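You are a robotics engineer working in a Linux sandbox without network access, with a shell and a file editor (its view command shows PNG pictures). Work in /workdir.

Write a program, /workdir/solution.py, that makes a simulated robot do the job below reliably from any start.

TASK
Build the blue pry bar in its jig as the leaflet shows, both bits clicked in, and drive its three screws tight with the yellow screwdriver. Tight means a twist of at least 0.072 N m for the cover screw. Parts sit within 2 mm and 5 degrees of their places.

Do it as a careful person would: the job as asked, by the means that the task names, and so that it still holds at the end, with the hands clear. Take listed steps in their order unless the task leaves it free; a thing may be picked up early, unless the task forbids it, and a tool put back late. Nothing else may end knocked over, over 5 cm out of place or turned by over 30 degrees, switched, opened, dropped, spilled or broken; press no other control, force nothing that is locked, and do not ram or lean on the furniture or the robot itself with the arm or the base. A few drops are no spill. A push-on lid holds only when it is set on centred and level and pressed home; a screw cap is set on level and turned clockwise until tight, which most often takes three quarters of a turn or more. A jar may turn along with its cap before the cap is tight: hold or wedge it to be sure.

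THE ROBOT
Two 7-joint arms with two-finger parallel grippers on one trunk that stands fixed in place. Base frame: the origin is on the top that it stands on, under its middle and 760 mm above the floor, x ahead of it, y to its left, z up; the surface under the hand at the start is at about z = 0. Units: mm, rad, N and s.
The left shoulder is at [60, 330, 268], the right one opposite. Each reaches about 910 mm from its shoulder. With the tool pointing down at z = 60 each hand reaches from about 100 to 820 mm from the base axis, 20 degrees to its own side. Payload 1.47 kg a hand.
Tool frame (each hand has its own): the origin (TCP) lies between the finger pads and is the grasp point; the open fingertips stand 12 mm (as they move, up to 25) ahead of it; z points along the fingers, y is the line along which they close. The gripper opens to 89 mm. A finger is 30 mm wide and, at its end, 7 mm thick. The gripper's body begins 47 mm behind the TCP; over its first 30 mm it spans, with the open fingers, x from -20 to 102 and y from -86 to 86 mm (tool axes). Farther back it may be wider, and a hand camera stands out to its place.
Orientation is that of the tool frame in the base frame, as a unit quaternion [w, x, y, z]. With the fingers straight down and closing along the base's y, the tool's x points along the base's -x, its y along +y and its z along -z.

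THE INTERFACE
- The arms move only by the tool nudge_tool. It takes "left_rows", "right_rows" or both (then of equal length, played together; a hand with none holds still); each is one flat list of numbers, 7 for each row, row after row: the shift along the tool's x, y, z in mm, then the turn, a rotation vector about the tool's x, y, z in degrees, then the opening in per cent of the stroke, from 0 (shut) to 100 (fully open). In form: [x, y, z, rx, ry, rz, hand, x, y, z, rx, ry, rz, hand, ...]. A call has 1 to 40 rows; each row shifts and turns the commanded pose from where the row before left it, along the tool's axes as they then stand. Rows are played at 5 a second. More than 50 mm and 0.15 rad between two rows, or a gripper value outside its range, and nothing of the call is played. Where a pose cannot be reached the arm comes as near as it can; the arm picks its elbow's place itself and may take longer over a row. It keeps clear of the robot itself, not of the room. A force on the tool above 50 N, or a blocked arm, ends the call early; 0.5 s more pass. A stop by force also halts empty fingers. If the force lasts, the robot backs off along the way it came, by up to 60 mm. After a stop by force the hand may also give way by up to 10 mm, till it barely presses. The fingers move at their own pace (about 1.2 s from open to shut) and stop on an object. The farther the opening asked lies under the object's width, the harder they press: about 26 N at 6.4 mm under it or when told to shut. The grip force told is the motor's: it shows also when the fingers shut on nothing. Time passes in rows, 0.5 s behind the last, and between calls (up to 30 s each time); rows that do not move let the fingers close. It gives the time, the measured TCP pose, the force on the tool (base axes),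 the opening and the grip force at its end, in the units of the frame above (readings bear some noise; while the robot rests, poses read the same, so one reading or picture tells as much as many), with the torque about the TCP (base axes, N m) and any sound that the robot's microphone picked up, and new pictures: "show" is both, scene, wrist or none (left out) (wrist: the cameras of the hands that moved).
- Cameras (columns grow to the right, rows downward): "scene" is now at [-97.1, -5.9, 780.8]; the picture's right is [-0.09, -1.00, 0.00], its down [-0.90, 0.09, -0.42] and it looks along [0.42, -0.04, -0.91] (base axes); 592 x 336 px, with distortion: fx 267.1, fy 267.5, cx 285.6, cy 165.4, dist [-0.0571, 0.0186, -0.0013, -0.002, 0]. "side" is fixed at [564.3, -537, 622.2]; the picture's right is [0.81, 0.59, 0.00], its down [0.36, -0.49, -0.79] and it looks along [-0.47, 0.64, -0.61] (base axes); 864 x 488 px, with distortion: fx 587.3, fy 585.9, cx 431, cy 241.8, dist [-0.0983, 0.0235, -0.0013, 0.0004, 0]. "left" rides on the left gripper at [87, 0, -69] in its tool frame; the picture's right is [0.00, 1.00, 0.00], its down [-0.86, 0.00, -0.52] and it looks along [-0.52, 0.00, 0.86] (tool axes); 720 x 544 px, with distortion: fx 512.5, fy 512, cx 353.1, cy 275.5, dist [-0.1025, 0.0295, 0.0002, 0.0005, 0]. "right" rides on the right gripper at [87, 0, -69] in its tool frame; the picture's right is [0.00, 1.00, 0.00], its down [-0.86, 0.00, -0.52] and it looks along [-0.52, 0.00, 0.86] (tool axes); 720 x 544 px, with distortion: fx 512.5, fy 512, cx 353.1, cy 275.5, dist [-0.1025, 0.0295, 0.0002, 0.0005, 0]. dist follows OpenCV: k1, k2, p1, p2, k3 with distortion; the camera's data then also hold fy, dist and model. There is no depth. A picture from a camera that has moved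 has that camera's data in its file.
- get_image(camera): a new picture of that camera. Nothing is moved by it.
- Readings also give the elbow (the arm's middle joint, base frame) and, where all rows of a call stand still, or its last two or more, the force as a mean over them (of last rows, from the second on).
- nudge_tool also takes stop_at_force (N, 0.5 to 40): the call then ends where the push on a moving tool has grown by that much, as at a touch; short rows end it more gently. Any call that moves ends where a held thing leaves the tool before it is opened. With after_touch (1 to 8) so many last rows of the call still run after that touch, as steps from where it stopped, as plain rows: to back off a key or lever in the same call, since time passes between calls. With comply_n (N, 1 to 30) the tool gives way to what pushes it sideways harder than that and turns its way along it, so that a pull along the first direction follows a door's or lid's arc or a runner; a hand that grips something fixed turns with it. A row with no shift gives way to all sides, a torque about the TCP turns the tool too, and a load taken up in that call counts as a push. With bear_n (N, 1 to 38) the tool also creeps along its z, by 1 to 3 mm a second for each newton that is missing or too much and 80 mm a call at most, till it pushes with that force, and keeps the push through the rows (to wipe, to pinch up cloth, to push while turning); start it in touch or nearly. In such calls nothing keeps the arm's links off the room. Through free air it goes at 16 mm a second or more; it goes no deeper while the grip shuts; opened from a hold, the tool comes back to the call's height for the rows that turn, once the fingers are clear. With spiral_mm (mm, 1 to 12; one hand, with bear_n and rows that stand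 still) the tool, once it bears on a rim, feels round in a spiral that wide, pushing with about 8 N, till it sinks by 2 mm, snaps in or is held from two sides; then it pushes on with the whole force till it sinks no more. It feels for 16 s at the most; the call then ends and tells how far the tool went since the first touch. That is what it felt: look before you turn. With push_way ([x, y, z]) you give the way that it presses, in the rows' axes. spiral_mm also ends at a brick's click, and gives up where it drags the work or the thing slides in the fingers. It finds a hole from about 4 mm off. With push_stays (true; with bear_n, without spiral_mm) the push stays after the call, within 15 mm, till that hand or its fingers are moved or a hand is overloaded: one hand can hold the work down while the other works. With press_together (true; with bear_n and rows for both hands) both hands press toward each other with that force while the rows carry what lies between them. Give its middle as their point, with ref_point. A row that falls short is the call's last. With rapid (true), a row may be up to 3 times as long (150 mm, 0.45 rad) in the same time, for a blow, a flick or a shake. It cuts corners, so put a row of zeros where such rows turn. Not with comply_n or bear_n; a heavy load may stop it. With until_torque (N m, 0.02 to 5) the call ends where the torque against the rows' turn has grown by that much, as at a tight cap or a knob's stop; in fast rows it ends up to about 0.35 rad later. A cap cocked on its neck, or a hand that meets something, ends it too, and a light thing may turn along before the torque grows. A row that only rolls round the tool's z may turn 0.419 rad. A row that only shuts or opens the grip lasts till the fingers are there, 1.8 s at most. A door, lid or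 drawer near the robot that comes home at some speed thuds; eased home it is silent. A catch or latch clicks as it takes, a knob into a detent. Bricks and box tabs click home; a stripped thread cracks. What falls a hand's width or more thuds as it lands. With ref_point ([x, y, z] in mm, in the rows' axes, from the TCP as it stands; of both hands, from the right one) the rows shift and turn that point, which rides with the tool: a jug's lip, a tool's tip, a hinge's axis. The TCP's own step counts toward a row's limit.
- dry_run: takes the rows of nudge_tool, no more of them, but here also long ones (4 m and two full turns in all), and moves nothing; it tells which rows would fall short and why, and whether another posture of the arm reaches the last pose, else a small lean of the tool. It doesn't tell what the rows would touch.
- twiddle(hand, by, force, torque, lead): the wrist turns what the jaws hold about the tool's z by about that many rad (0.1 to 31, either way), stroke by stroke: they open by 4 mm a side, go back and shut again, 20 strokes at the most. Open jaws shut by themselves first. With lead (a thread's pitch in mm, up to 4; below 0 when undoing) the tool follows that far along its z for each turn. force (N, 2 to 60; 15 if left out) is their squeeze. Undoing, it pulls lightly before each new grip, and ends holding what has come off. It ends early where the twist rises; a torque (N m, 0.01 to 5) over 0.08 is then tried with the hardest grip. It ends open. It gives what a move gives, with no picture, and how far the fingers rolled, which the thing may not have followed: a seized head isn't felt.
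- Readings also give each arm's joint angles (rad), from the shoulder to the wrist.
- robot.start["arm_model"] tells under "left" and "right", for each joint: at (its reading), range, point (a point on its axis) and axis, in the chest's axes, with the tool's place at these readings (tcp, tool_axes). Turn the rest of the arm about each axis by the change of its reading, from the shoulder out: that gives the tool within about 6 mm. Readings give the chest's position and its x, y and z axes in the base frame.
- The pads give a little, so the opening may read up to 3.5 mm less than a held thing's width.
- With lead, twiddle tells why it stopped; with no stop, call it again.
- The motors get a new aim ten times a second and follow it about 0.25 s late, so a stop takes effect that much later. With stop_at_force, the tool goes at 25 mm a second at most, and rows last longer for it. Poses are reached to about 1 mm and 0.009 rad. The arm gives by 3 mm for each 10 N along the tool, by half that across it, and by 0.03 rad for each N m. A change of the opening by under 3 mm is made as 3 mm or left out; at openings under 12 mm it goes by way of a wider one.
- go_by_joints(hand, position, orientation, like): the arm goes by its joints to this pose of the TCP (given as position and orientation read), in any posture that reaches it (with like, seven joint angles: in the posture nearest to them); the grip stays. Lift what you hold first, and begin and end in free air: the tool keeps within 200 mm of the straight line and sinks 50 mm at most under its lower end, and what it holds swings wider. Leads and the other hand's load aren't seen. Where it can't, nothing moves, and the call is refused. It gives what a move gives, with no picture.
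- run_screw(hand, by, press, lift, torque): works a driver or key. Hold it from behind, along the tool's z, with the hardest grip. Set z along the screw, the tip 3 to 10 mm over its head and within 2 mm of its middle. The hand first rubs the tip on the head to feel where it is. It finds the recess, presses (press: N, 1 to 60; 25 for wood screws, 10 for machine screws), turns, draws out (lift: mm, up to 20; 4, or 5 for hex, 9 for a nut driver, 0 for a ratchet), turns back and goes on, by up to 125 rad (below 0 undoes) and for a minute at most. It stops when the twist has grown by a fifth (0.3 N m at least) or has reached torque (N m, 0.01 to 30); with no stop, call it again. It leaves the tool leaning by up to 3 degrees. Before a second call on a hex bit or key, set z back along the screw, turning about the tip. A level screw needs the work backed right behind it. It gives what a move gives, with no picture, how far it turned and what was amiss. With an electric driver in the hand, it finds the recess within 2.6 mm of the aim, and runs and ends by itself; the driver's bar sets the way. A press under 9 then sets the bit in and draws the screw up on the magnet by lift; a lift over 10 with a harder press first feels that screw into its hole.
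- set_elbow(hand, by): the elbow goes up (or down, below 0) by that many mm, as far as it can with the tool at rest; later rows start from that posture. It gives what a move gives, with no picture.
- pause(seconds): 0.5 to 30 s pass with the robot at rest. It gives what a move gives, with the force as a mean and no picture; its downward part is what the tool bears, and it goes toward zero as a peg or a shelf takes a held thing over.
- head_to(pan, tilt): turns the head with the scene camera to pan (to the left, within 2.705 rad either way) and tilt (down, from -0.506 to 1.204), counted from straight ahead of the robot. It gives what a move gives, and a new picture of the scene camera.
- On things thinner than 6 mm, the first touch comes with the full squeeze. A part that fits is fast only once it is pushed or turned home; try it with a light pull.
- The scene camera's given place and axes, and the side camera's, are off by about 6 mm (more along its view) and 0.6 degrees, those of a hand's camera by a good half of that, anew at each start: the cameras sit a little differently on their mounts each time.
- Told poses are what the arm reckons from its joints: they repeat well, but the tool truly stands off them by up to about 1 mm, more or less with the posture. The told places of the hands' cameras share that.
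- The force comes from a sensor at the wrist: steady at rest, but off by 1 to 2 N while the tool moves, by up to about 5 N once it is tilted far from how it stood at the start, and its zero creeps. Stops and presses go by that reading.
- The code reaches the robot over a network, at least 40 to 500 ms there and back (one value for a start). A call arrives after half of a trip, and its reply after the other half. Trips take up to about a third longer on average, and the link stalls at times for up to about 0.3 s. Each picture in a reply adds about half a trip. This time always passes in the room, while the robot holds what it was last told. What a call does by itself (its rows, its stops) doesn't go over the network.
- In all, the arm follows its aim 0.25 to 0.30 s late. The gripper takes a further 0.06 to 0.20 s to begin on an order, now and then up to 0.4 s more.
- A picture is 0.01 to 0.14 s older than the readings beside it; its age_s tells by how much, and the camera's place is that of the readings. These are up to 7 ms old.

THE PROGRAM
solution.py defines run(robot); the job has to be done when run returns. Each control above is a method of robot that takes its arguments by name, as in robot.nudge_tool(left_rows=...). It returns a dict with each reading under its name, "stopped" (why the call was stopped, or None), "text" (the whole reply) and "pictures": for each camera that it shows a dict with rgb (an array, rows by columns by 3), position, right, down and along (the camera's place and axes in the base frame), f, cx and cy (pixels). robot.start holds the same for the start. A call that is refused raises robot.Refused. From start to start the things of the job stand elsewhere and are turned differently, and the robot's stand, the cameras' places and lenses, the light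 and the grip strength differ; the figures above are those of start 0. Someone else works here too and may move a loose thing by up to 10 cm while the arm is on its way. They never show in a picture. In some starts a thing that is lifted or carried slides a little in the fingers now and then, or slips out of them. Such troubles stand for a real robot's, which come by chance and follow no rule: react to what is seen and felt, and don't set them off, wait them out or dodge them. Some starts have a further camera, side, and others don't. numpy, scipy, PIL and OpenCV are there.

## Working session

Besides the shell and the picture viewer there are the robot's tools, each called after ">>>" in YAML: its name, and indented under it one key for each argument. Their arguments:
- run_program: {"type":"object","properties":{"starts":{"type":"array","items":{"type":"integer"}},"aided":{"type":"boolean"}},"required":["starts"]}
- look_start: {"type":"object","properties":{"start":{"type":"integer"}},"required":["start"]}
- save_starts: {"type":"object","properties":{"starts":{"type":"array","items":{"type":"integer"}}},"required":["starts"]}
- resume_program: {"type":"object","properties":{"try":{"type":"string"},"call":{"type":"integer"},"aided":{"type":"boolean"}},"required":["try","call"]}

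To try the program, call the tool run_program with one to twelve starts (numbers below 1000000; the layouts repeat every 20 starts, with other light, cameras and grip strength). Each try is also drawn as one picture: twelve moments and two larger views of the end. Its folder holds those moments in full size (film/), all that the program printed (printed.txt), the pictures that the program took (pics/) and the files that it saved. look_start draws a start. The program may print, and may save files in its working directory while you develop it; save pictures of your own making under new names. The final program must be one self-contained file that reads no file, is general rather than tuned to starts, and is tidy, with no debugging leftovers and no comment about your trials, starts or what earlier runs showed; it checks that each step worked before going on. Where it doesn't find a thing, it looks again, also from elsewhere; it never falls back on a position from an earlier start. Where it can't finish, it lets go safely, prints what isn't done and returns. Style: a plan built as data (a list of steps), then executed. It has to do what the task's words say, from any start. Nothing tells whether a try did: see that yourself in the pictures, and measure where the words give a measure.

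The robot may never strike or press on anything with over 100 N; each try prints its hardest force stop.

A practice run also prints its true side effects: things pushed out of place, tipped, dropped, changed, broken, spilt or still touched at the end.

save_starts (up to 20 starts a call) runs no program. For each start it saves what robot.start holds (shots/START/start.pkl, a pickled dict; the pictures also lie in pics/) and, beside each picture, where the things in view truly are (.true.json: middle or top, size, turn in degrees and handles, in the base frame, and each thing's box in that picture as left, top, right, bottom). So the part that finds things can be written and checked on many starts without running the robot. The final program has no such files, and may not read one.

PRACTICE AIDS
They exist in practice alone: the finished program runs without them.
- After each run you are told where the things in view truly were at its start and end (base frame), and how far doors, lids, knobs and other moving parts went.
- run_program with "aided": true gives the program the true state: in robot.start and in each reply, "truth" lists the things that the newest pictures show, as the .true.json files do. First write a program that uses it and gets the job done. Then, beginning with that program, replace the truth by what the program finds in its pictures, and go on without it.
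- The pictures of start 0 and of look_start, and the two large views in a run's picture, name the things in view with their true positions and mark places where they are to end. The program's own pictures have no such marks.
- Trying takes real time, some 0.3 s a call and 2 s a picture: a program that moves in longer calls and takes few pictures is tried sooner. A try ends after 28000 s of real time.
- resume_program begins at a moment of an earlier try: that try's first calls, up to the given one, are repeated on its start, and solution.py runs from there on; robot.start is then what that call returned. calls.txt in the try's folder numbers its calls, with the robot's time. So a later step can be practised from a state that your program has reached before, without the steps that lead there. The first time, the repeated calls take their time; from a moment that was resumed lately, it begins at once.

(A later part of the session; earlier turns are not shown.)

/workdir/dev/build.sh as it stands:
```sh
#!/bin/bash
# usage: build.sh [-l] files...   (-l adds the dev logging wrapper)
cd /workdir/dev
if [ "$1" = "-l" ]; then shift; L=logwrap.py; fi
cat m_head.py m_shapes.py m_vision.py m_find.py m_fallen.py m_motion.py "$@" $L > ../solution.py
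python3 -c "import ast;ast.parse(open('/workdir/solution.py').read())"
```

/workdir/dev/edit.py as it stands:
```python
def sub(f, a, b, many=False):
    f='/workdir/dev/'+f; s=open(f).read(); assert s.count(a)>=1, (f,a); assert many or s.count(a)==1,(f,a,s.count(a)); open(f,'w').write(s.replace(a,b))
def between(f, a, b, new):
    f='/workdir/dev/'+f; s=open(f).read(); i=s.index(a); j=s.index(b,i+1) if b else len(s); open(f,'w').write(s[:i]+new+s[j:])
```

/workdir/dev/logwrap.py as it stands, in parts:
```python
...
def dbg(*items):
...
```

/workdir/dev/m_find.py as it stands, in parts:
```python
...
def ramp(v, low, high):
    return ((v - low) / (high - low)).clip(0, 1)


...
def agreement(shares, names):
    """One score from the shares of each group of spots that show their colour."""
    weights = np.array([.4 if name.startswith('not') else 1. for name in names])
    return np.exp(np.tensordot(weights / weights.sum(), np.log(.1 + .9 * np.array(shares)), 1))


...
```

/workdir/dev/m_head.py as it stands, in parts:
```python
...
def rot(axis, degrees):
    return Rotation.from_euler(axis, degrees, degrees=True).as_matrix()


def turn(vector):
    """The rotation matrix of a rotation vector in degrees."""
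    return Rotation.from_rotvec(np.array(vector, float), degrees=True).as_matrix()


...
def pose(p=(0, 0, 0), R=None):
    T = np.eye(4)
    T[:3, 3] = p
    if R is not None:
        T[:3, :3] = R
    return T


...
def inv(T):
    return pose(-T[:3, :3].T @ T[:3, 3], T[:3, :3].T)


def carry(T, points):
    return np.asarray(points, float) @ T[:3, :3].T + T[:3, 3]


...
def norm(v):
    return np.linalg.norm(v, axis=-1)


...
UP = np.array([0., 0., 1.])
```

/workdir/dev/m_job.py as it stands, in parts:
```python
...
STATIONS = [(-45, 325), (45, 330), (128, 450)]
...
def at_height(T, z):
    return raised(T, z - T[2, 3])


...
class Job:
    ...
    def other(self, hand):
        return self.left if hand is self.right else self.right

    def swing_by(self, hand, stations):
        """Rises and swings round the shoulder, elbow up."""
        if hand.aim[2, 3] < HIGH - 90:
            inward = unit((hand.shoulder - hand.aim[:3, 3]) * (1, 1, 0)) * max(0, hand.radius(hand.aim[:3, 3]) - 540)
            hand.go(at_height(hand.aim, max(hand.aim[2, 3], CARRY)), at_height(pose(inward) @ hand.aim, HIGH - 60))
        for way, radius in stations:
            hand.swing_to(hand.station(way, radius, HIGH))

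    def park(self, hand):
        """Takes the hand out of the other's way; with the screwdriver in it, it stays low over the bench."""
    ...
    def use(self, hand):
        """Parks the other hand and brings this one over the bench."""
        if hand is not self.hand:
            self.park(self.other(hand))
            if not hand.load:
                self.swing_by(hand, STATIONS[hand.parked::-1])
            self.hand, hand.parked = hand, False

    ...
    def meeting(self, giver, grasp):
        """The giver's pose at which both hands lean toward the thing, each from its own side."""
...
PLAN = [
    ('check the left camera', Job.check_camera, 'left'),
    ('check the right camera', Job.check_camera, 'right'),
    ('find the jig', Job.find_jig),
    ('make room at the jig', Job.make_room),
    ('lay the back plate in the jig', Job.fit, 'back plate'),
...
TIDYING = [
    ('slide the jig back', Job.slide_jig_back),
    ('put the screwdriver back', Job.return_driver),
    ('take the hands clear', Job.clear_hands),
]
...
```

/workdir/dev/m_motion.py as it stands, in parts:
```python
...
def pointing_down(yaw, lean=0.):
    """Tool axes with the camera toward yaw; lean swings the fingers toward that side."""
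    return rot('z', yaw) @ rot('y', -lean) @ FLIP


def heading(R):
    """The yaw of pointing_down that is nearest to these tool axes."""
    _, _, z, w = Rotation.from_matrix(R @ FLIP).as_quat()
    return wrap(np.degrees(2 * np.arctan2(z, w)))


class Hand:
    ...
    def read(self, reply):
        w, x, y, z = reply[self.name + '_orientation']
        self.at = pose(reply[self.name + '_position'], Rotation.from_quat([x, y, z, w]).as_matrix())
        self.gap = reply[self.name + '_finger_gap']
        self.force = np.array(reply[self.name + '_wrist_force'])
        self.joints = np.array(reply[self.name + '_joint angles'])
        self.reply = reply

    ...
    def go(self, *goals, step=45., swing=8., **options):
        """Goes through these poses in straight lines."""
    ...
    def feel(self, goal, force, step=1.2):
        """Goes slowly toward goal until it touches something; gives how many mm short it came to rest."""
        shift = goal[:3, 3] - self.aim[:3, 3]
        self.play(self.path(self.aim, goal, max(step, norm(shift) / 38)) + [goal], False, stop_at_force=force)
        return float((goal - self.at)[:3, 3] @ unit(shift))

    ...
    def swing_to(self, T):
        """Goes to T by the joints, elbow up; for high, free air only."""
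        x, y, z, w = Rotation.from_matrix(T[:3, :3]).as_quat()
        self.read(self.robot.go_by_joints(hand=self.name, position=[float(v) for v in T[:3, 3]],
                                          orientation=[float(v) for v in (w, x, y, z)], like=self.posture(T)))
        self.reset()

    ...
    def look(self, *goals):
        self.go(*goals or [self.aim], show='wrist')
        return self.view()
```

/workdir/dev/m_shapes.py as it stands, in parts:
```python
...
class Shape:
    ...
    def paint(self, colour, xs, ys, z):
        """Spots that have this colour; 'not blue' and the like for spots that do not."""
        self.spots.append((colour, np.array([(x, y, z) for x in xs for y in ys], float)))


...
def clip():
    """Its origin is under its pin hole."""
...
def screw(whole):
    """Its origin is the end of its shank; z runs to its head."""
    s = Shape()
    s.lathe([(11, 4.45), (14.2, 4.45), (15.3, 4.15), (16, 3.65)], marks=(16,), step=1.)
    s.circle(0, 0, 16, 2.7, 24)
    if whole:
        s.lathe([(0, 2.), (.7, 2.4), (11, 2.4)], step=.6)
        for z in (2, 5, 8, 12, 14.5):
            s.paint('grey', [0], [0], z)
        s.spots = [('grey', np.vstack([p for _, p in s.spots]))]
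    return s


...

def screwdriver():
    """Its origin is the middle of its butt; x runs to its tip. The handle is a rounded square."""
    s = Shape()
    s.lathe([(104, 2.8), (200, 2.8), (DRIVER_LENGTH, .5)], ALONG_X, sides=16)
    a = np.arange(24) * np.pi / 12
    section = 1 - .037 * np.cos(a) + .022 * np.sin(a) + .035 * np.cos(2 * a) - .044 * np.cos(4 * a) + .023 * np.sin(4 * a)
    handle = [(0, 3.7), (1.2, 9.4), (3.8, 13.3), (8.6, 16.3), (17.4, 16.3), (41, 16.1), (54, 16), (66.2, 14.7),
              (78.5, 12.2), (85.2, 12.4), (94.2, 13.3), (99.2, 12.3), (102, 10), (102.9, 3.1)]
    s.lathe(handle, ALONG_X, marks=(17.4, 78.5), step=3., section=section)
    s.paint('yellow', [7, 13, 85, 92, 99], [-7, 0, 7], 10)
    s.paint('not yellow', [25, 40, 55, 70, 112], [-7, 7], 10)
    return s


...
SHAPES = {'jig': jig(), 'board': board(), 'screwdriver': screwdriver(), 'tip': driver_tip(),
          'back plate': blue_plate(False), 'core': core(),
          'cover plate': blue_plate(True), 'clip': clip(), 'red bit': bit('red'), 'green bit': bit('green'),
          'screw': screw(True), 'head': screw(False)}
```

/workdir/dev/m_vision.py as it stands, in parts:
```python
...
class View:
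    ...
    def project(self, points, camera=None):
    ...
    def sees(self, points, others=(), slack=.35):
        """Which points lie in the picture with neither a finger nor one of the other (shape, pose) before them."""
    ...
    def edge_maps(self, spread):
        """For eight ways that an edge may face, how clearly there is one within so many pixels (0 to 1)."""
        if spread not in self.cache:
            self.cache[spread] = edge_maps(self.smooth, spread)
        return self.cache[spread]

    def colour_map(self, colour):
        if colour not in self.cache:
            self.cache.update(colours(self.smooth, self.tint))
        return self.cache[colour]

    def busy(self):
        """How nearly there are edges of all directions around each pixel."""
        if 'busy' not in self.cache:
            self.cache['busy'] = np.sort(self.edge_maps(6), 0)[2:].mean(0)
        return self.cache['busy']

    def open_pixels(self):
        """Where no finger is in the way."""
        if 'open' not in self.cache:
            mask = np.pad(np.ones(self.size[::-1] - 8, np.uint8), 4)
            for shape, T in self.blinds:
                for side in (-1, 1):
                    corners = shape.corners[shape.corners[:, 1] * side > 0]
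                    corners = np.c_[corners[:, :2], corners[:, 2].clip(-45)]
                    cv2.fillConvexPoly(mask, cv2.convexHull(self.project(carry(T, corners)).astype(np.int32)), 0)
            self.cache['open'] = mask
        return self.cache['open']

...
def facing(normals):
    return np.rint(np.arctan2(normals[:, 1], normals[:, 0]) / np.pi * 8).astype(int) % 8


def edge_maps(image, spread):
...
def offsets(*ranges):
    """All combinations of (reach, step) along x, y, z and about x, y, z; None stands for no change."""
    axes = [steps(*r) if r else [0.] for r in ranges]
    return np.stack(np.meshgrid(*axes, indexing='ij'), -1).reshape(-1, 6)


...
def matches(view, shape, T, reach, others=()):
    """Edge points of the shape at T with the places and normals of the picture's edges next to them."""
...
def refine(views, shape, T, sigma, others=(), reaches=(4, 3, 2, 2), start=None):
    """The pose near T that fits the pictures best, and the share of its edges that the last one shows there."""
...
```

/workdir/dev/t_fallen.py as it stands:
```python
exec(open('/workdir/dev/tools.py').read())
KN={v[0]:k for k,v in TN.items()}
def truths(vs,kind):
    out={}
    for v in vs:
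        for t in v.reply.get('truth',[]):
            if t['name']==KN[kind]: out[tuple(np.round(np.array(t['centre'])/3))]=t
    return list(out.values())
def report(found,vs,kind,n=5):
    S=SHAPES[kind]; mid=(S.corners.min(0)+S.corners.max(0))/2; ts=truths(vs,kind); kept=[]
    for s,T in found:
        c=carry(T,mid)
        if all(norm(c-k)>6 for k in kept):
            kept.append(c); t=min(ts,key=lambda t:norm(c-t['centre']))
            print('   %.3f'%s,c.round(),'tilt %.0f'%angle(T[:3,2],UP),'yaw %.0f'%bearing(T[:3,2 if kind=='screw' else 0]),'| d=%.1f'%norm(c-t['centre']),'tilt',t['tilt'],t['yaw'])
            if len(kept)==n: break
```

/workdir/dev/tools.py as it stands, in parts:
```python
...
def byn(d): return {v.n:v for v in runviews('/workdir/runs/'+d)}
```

View /tmp/a.png

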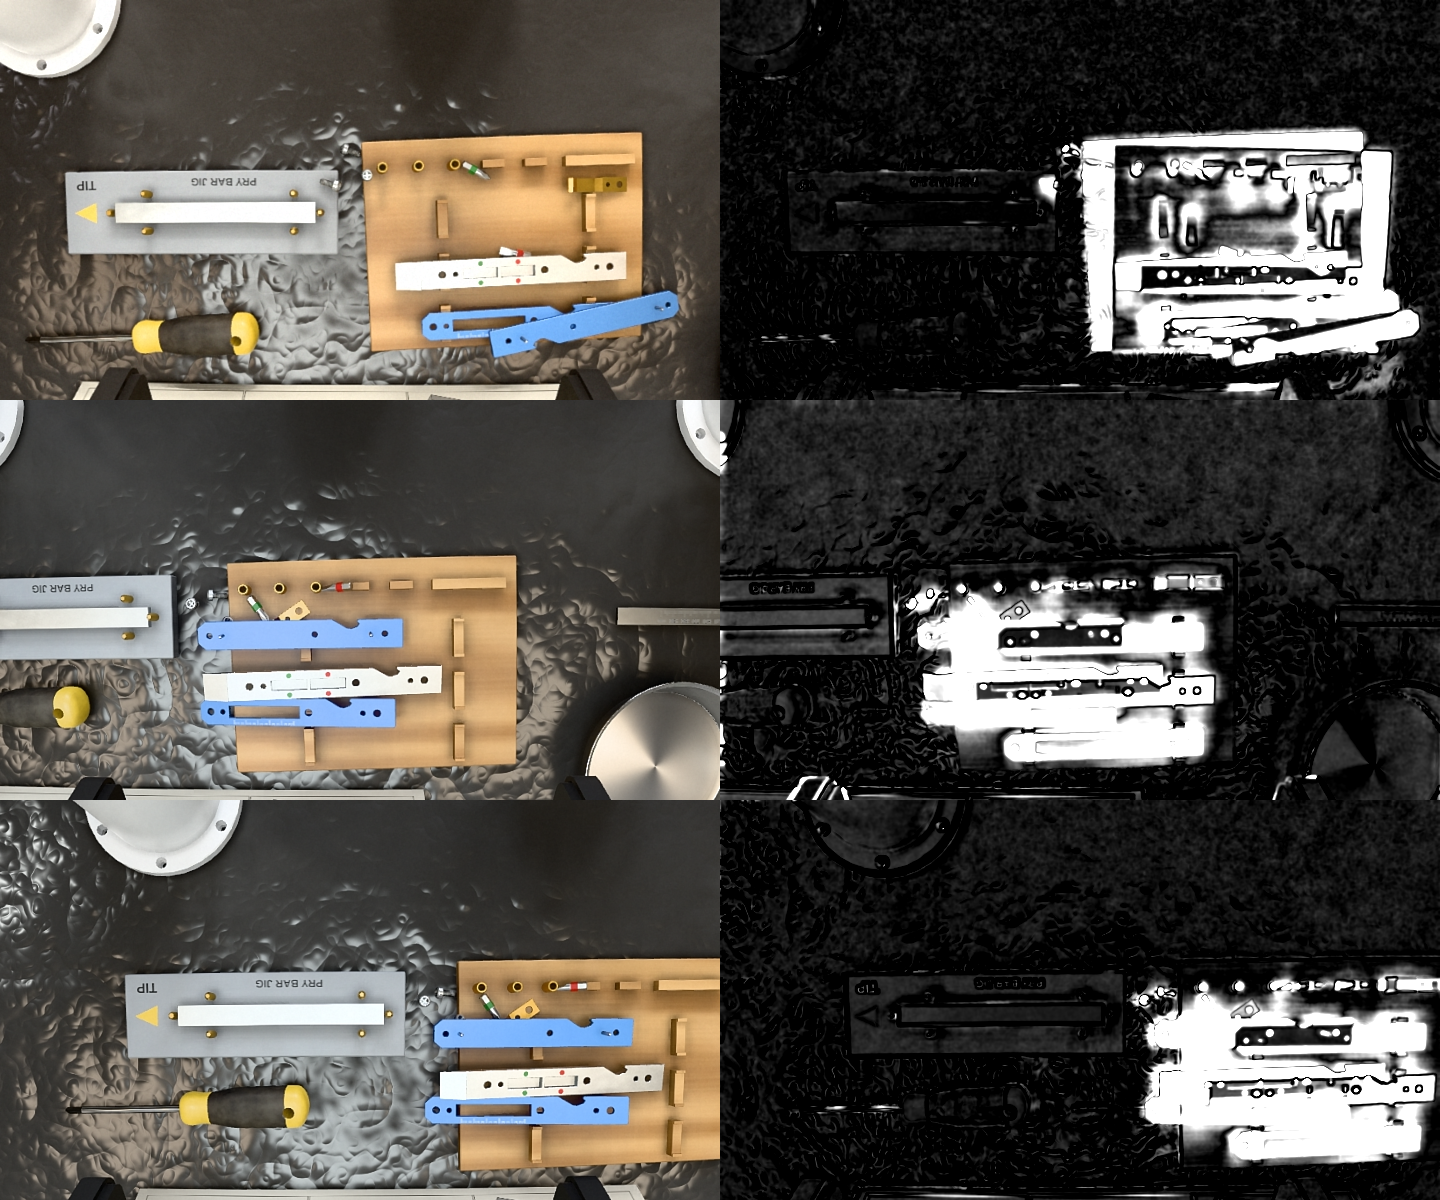

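```bash
cd /workdir; cat > dev/m_fallen.py <<'E'


# ---------------------------------------------------------------- finding a thing that lies anyhow

def loose(kind, middle, thickness=0):
    """The thing's shape with the edges of its underside; middle is a frame in it whose x runs along it."""
    s = copy.deepcopy(SHAPES[kind])
    s.middle = pose(middle, rot('y', -90) if kind == 'screw' else None)
    s.length, s.width = np.ptp(carry(inv(s.middle), s.corners), axis=0)[:2]
    s.round = kind.split()[-1] in ('screw', 'bit', 'screwdriver')
    if thickness:
        e = s.edges[s.edges[:, 2] <= thickness] * (1, 1, 0, 1, 1, 0, 1, 1, -1, 1, 1, -1, 1)
        s.edges = np.vstack([s.edges, e[(kind != 'core') | (abs(e[:, 0] - 25) > 30) | (abs(e[:, 1]) > 10)]])
    if kind == 'core':
        s.spots = s.spots[::-1]
    if kind == 'clip':
        s.edges[:, 6:12] = 0
    if s.round:
        s.spots = [(colour, np.unique(spots * abs(s.middle[:3, 0]), axis=0)) for colour, spots in s.spots]
    return s


LOOSE = {'back plate': loose('back plate', (0, 0, 2), 4), 'core': loose('core', (8, 0, 3), 6),
         'cover plate': loose('cover plate', (0, 0, 1.5), 3), 'clip': loose('clip', (8, 0, 3)),
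         'red bit': loose('red bit', (-2, 0, 0)), 'green bit': loose('green bit', (-2, 0, 0)),
         'screw': loose('screw', (0, 0, 9)), 'screwdriver': loose('screwdriver', (60, 0, 0))}


def changes(view, earlier):
    """How plainly each pixel differs from an earlier picture that was taken from the same place (0 to 1)."""
    ground = carry(view.camera, offsets((.5, .1), (.4, .1), None, None, None, None)[:, :3] + UP) - view.camera[:3, 3]
    ground = view.camera[:3, 3] + ground * (10 - view.camera[2, 3]) / ground[:, 2:]
    warp = cv2.findHomography(earlier.project(ground), view.project(ground))[0]
    then = cv2.warpPerspective(earlier.smooth, warp, view.rgb.shape[1::-1], borderMode=cv2.BORDER_REPLICATE)
    now, then = (np.sqrt(cv2.GaussianBlur(image, (0, 0), .8) + 10) for image in (view.smooth, then))
    then *= np.median(now / then, (0, 1))
    beyond = np.maximum(now - cv2.dilate(then, None), cv2.erode(then, None) - now).clip(0)
    return cv2.dilate(ramp(norm(beyond), .5, 1.5), None)


def at_pixels(image, view, points):
    uv = np.rint(view.project(points)).astype(int).clip(0, view.size - 1)
    return image[uv[..., 1], uv[..., 0]]


def voted(views, score, centres):
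    """For each of these points, the mean of score(view, indices) over the pictures that show it."""
    total, count = np.zeros((2, len(centres)))
    for view in views:
        seen = at_pixels(view.open_pixels(), view, centres).nonzero()[0]
        if len(seen):
            total[seen] += np.sqrt(score(view, seen).clip(0))
            count[seen] += 1
    return (total / (count + .25)) ** 2


def colour_votes(views, shape, R, p):
    def score(view, k):
        shares = []
        for name, spots in shape.spots:
            points = spots[::1 + len(spots) // 9] @ R[k].transpose(0, 2, 1) + p[k, None]
            has = at_pixels(view.colour_map(name.split()[-1]), view, points).mean(1)
            shares.append(1 - has if name.startswith('not') else has)
        return np.sqrt(shares[0] * agreement(shares, [name for name, _ in shape.spots]))
    return voted(views, score, p + R @ shape.middle[:3, 3])


def edge_votes(views, shape, R, p, blur):
    edges = shape.edges[np.random.default_rng(0).permutation(len(shape.edges))[:400]]
    middles = p + R @ shape.middle[:3, 3]

    def score(view, k):
        eye = np.einsum('kji,kj->ki', R[k], view.camera[:3, 3] - p[k])
        a, b = (eye @ n.T >= (edges[:, :3] * n).sum(1) for n in (edges[:, 6:9], edges[:, 9:12]))
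        i, j = ((a != b) | (a & b & (edges[:, 12] > 0))).nonzero()
        points, tangents = np.einsum('nij,nkj->kni', R[k[i]], edges[j, :6].reshape(-1, 2, 3))
        uv = view.project(p[k[i]] + points)
        way = facing((view.project(p[k[i]] + points + .1 * tangents) - uv)[:, ::-1] * (-1, 1))
        u, v = np.rint(uv).astype(int).clip(0, view.size - 1).T
        pixel = np.median(norm(view.camera[:3, 3] - middles[k])) / view.focus[0]
        maps = view.edge_maps(int(np.clip(round(blur / pixel), 1, 6)))
        value = maps[way, v, u] - .5 * maps[(way + 4) % 8, v, u]
        return np.bincount(i, value, len(k)) / (np.bincount(i, minlength=len(k)) + 3)
    return voted(views, score, middles)


def evolve(views, shape, R, p, others=()):
    """Scores these poses, varies the best of each kind and scores again, ever more finely; gives (score, pose)."""
    rng, (along, middle) = np.random.default_rng(0), shape.middle[:3, [0, 3]].T
    swing = 115 / np.where(abs(along) > .5, shape.width, shape.length)
    for blur in np.sqrt(shape.length / 16) * np.array([1.3, 1.1, .9, .7, .6, .5, .4, .3]):
        order = np.argsort(-edge_votes(views, shape, R, p, blur) * colour_votes(views, shape, R, p))
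        kinds = np.c_[3 * (p + R @ middle) / shape.length, 1.5 * R @ along, R[:, 2, 2] * (not shape.round)]
        counts, best = {}, []
        for k in order[:6000]:
            key = tuple(np.rint(kinds[k]))
            counts[key] = counts.get(key, 0) + 1
            if counts[key] <= 8 and len(best) < 250:
                best.append((counts[key], k))
        leaders = [pose(p[k], R[k]) for count, k in best if count == 1]
        R, p = (a[[k for _, k in best]].repeat(16, 0) for a in (R, p))
        noise = rng.normal(0, blur, (len(p), 6)) * (rng.random((len(p), 6)) < .6)
        noise[::16] = 0
        varied = R @ turn(noise[:, 3:] * swing)
        R, p = varied, p + 1.3 * noise[:, :3] + (R - varied) @ middle
    found = [fitted(views, shape, T, np.r_[2, 2, 2, swing], others) for T in leaders[:12]]
    return sorted(found, key=lambda f: -f[0])


def fitted(views, shape, T, sigma, others=()):
    """The pose near T that fits those of the pictures that show it, with its score."""
    views = [view for view in views if view.sees(carry(T, shape.middle[None, :3, 3]))[0]]
    T = refine(views, shape, T, sigma, others, (3, 2, 2))[0] if views else T

    def share(view, _):
        away = matches(view, shape, T, 2, others)[3]
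        return np.array([(abs(away) < 1.2).sum() / (len(away) + 5)])
    R, p = T[None, :3, :3], T[None, :3, 3]
    return float(voted(views, share, p + R @ shape.middle[:3, 3])[0] * colour_votes(views, shape, R, p)[0]), T


def rummage(views, shape, area, others=(), count=150000):
    """Poses of any tilt that the thing may have in these pictures, as (score, pose), the best first."""
    rng, (colour, spots) = np.random.default_rng(0), shape.spots[0]
    cells = np.stack(np.meshgrid(np.arange(*area[:2], 2.), np.arange(*area[2:], 2.), np.arange(2, 50, 3.)), -1).reshape(-1, 3)
    likely = voted(views, lambda view, k: at_pixels(view.colour_map(colour), view, cells[k]), cells) ** 5 + 1e-12
    angles = rng.uniform(0, 360, count), rng.normal(0, 1200 / shape.length, count), rng.uniform(0, 360, count)
    R = Rotation.from_euler('xyz', np.transpose(angles), degrees=True).as_matrix() @ shape.middle[:3, :3].T
    p = cells[rng.choice(len(cells), count, p=likely / likely.sum())] + rng.uniform(-1, 1, (count, 3))
    p -= np.einsum('kij,kj->ki', R, spots[rng.integers(len(spots), size=count)])
    best = np.argsort(-colour_votes(views, shape, R, p))[:count // 5]
    return evolve(views, shape, R[best], p[best], others)
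E
cat > /tmp/e.py <<'E'
exec(open('dev/edit.py').read())
between('m_vision.py','    def busy(self):','    def open_pixels','')
sub('m_shapes.py','''        for z in (2, 5, 8, 12, 14.5):
            s.paint('grey', [0], [0], z)
        s.spots = [('grey', np.vstack([p for _, p in s.spots]))]
''','''        s.spots = [('grey', np.outer((2, 5, 8, 12, 14.5), UP))]
''')
E
cat dev/edit.py; python3 /tmp/e.py; grep -n "def open_pixels" -B6 dev/m_vision.py
cat > /tmp/v.py <<'E'
exec(open('dev/t_fallen.py').read())
for s,ns in ((3,(127,128,129)),(5,(137,138,139)),(6,(147,148,149)),(1,(160,161,162))):
    V=byn('030_start%d'%s); vs=[V[n] for n in ns]
    for kind in ['back plate','core','cover plate','red bit','green bit','clip']:
        t0=time.time(); f=rummage(vs,LOOSE[kind],(100,380,-400,330)); print(s,kind,'%.1fs'%(time.time()-t0)); report(f,vs,kind,2)
E
OMP_NUM_THREADS=1 timeout 550 python3 /tmp/v.py
```

```text
def sub(f, a, b, many=False):
    f='/workdir/dev/'+f; s=open(f).read(); assert s.count(a)>=1, (f,a); assert many or s.count(a)==1,(f,a,s.count(a)); open(f,'w').write(s.replace(a,b))
def between(f, a, b, new):
    f='/workdir/dev/'+f; s=open(f).read(); i=s.index(a); j=s.index(b,i+1) if b else len(s); open(f,'w').write(s[:i]+new+s[j:])
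88-
89-    def colour_map(self, colour):
90-        if colour not in self.cache:
91-            self.cache.update(colours(self.smooth, self.tint))
92-        return self.cache[colour]
93-
94:    def open_pixels(self):
3 back plate 10.6s
   0.562 [226.  79.  15.] tilt 5 yaw -83 | d=5.0 tilt 8 -83.0
   0.394 [227.  70.   5.] tilt 171 yaw 97 | d=15.4 tilt 8 -83.0
3 core 11.2s
   0.395 [263.  97.  17.] tilt 3 yaw -92 | d=1.1 tilt 9 -92.0
   0.288 [379.  82.  15.] tilt 74 yaw 95 | d=116.9 tilt 9 -92.0
3 cover plate 12.6s
   0.588 [278.  56.  14.] tilt 22 yaw -94 | d=1.0 tilt 21 -94.0
   0.464 [278.  55.  26.] tilt 27 yaw -94 | d=12.2 tilt 21 -94.0
3 red bit 3.5s
   0.422 [192. 126.  11.] tilt 22 yaw -52 | d=1.4 tilt 180 -55.0
   0.391 [271. 102.  22.] tilt 85 yaw 96 | d=83.6 tilt 180 -55.0
3 green bit 4.7s
   0.543 [204.  85.  12.] tilt 162 yaw -101 | d=1.2 tilt 60 79.0
   0.481 [205.  86.  20.] tilt 143 yaw -95 | d=9.1 tilt 60 79.0
3 clip 6.9s
   0.000 [200. 204.  17.] tilt 1 yaw -96 | d=2.3 tilt 0 -96.0
   0.000 [199. 205.   9.] tilt 157 yaw -98 | d=10.6 tilt 0 -96.0
5 back plate 12.2s
   0.603 [255. -25.  18.] tilt 146 yaw -88 | d=1.8 tilt 147 -88.0
   0.477 [313.   6.  18.] tilt 36 yaw -87 | d=67.1 tilt 147 -88.0
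5 core 10.7s
   0.325 [384. -83.   0.] tilt 106 yaw 89 | d=124.0 tilt 6 -94.0
   0.325 [380. -30.  13.] tilt 106 yaw -93 | d=127.4 tilt 6 -94.0
5 cover plate 13.7s
   0.675 [309.   2.  14.] tilt 33 yaw -87 | d=2.4 tilt 30 -87.0
   0.435 [307.   2.  28.] tilt 50 yaw -86 | d=12.9 tilt 30 -87.0
5 red bit 5.9s
   0.400 [270. -76.  13.] tilt 43 yaw -91 | d=48.8 tilt 31 -106.0
   0.382 [270. -75.  20.] tilt 60 yaw -99 | d=49.5 tilt 31 -106.0
5 green bit 7.0s
   0.550 [184. -73.   4.] tilt 116 yaw 110 | d=2.2 tilt 120 -67.0
   0.364 [ 268. -102.   16.] tilt 133 yaw 91 | d=92.0 tilt 120 -67.0
5 clip 7.6s
   0.000 [207. -17.  20.] tilt 22 yaw -92 | d=1.9 tilt 24 -91.0
   0.000 [ 322. -242.   33.] tilt 80 yaw 118 | d=254.1 tilt 24 -91.0
6 back plate 12.4s
   0.497 [250. -35.  25.] tilt 5 yaw -89 | d=3.7 tilt 5 -89.0
   0.430 [250. -35.  14.] tilt 177 yaw -89 | d=11.3 tilt 5 -89.0
6 core 11.1s
   0.489 [289. -20.  20.] tilt 6 yaw -88 | d=1.6 tilt 8 -89.0
   0.399 [287. -19.  29.] tilt 170 yaw -88 | d=10.6 tilt 8 -89.0
6 cover plate 13.6s
   0.431 [312. -43.  19.] tilt 19 yaw -88 | d=1.1 tilt 9 -89.0
   0.342 [310. -46.  26.] tilt 35 yaw -89 | d=8.6 tilt 9 -89.0
6 red bit 6.2s
   0.563 [215. -10.  18.] tilt 80 yaw -86 | d=3.1 tilt 64 -87.0
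   0.337 [297. -18.  19.] tilt 56 yaw -78 | d=83.9 tilt 64 -87.0
6 green bit 6.6s
   0.435 [227. -75.  15.] tilt 126 yaw -132 | d=6.4 tilt 120 -143.0
   0.374 [296. -45.  27.] tilt 98 yaw 171 | d=72.1 tilt 120 -143.0
6 clip 5.7s
   0.000 [ 319. -275.   29.] tilt 103 yaw -99 | d=232.4 tilt 0 -56.0
   0.000 [ 322. -269.   21.] tilt 104 yaw -86 | d=227.2 tilt 0 -56.0
1 back plate 9.1s
   0.532 [307.  44.  28.] tilt 2 yaw 136 | d=4.6 tilt 4 136.0
   0.492 [320.  58.  22.] tilt 15 yaw -88 | d=19.3 tilt 4 136.0
1 core 11.7s
   0.311 [ 377. -212.   16.] tilt 70 yaw 94 | d=278.4 tilt 0 -87.0
   0.300 [ 381. -222.    8.] tilt 70 yaw -86 | d=289.4 tilt 0 -87.0
1 cover plate 10.6s
   0.439 [322.  54.  17.] tilt 16 yaw -87 | d=2.9 tilt 0 -87.0
   0.353 [320.  54.  24.] tilt 16 yaw -85 | d=8.1 tilt 0 -87.0
1 red bit 4.1s
   0.461 [267.  52.  12.] tilt 81 yaw -82 | d=1.3 tilt 0 -102.0
1 green bit 4.7s
   0.391 [289.  22.  23.] tilt 122 yaw 108 | d=87.8 tilt 0 -117.0
   0.230 [272.  19.  28.] tilt 82 yaw 158 | d=72.5 tilt 0 -117.0
1 clip 6.5s
   0.000 [210. 117.  11.] tilt 169 yaw -87 | d=2.3 tilt 171 -88.0
   0.000 [ 320. -241.   28.] tilt 76 yaw 119 | d=376.7 tilt 171 -88.0
```

```bash
cd /workdir; cat > dev/x_meet.py <<'E'


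def x_meet(job, giver, label, K, gaps):
    giver = getattr(job, giver); taker = job.other(giver)
    job.use(giver)
    giver.opening = 0
    giver.held = np.eye(4)
    room, offer = job.meeting(giver, K(0))
    dbg(label, 'room', room, offer)
    giver.swing_to(pose((*offer[:2, 3], 300), pointing_down(heading(offer[:3, :3]))))
    giver.go(at_height(giver.aim, 200), offer, step=30)
    dbg('giver at', inv(offer) @ giver.at, giver.joints)
    job.swing_by(taker, STATIONS[1:2])
    taker.parked, taker.opening = False, 16
    goal = giver.at @ K(0)
    taker.swing_to(pose((290, 210 * taker.side, 300), pointing_down(heading(goal[:3, :3]))))
    try:
        taker.look(goal @ pose((0, 0, -80)))
        for g in gaps:
            G = giver.at @ K(0) @ pose((0, 0, -g))
            short = taker.feel(G, 4, 2)
            dbg('  gap', g, 'short', short, inv(G) @ taker.at, taker.force, taker.reply['stopped'], [l for l in taker.reply['text'].split('\n') if 'reach' in l or 'clear' in l], taker.joints)
            if short > 2: break
        taker.go(taker.aim, show='both')
        taker.go(taker.aim @ pose((0, 0, -80)))
    except Trouble as e:
        dbg('TROUBLE', e, taker.reply['text'][-400:])
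    job.park(taker)
    giver.go(pose((*giver.aim[:2, 3], 240), pointing_down(heading(giver.aim[:3, :3]))), step=20)


side = lambda g: pose((-15 - 25.2, 0, 22), rot('y', 90))
side2 = lambda g: pose((-15 - 25.2, 0, 22), rot('y', 90) @ rot('z', 180))
end = lambda g: pose((0, 0, 50.4), rot('y', 180))
end2 = lambda g: pose((0, 0, 50.4), rot('x', 180))
beside = lambda g: pose((-30, 0, 40), rot('x', 180))
PLAN[:] = [('m', x_meet, g, n, K, [30, 15, 8, 4, 2, 1, 0, -1]) for g, n, K in [('left', 'side', side), ('right', 'side2', side2), ('left', 'end', end), ('right', 'end2', end2)]]
TIDYING[:] = []
TRIES = 1
_init1 = Job.__init__
def _init2(self, robot):
    _init1(self, robot); self.left.leaflet = self.right.leaflet = 330
Job.__init__ = _init2
E
dev/build.sh -l m_job.py x_meet.py && echo ok
```

```text
ok
```

```bash
cd /workdir; ls; ls dev; wc -l dev/m_*.py; cat dev/x_meet.py; cat dev/build.sh
```

```text
dev
pics
runs
shots
solution.py
start0
an1.py
ba0.py
ba1.py
ba_drv.py
ba_jig.pkl
ba_tray.pkl
base0.py
brief.py
build.sh
cal1.pkl
cal1.py
cal2.py
call.py
edit.py
lay.py
layouts.pkl
logwrap.py
m_fallen.py
m_find.py
m_head.py
m_job.py
m_job_draft.py
m_job_v1.py
m_job_v2.py
m_motion.py
m_shapes.py
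m_vision.py
mont.py
motion0.py
mounts.pkl
resume.sh
short.sh
t_fallen.py
t_find.py
t_heads.py
t_room.py
t_sight.py
tools.py
vis0.py
x_collect.py
x_drag.py
x_drive.py
x_drop.py
x_hand.py
x_meet.py
x_reach.py
x_reach2.py
x_slide.py
   132 dev/m_fallen.py
   200 dev/m_find.py
    75 dev/m_head.py
   816 dev/m_job.py
   240 dev/m_job_draft.py
   589 dev/m_job_v1.py
   711 dev/m_job_v2.py
   191 dev/m_motion.py
   263 dev/m_shapes.py
   199 dev/m_vision.py
  3416 total


def x_meet(job, giver, label, K, gaps):
    giver = getattr(job, giver); taker = job.other(giver)
    job.use(giver)
    giver.opening = 0
    giver.held = np.eye(4)
    room, offer = job.meeting(giver, K(0))
    dbg(label, 'room', room, offer)
    giver.swing_to(pose((*offer[:2, 3], 300), pointing_down(heading(offer[:3, :3]))))
    giver.go(at_height(giver.aim, 200), offer, step=30)
    dbg('giver at', inv(offer) @ giver.at, giver.joints)
    job.swing_by(taker, STATIONS[1:2])
    taker.parked, taker.opening = False, 16
    goal = giver.at @ K(0)
    taker.swing_to(pose((290, 210 * taker.side, 300), pointing_down(heading(goal[:3, :3]))))
    try:
        taker.look(goal @ pose((0, 0, -80)))
        for g in gaps:
            G = giver.at @ K(0) @ pose((0, 0, -g))
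            short = taker.feel(G, 4, 2)
            dbg('  gap', g, 'short', short, inv(G) @ taker.at, taker.force, taker.reply['stopped'], [l for l in taker.reply['text'].split('\n') if 'reach' in l or 'clear' in l], taker.joints)
            if short > 2: break
        taker.go(taker.aim, show='both')
        taker.go(taker.aim @ pose((0, 0, -80)))
    except Trouble as e:
        dbg('TROUBLE', e, taker.reply['text'][-400:])
    job.park(taker)
    giver.go(pose((*giver.aim[:2, 3], 240), pointing_down(heading(giver.aim[:3, :3]))), step=20)


side = lambda g: pose((-15 - 25.2, 0, 22), rot('y', 90))
side2 = lambda g: pose((-15 - 25.2, 0, 22), rot('y', 90) @ rot('z', 180))
end = lambda g: pose((0, 0, 50.4), rot('y', 180))
end2 = lambda g: pose((0, 0, 50.4), rot('x', 180))
beside = lambda g: pose((-30, 0, 40), rot('x', 180))
PLAN[:] = [('m', x_meet, g, n, K, [30, 15, 8, 4, 2, 1, 0, -1]) for g, n, K in [('left', 'side', side), ('right', 'side2', side2), ('left', 'end', end), ('right', 'end2', end2)]]
TIDYING[:] = []
TRIES = 1
_init1 = Job.__init__
def _init2(self, robot):
    _init1(self, robot); self.left.leaflet = self.right.leaflet = 330
Job.__init__ = _init2
#!/bin/bash
# usage: build.sh [-l] files...   (-l adds the dev logging wrapper)
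cd /workdir/dev
if [ "$1" = "-l" ]; then shift; L=logwrap.py; fi
cat m_head.py m_shapes.py m_vision.py m_find.py m_fallen.py m_motion.py "$@" $L > ../solution.py
python3 -c "import ast;ast.parse(open('/workdir/solution.py').read())"
```

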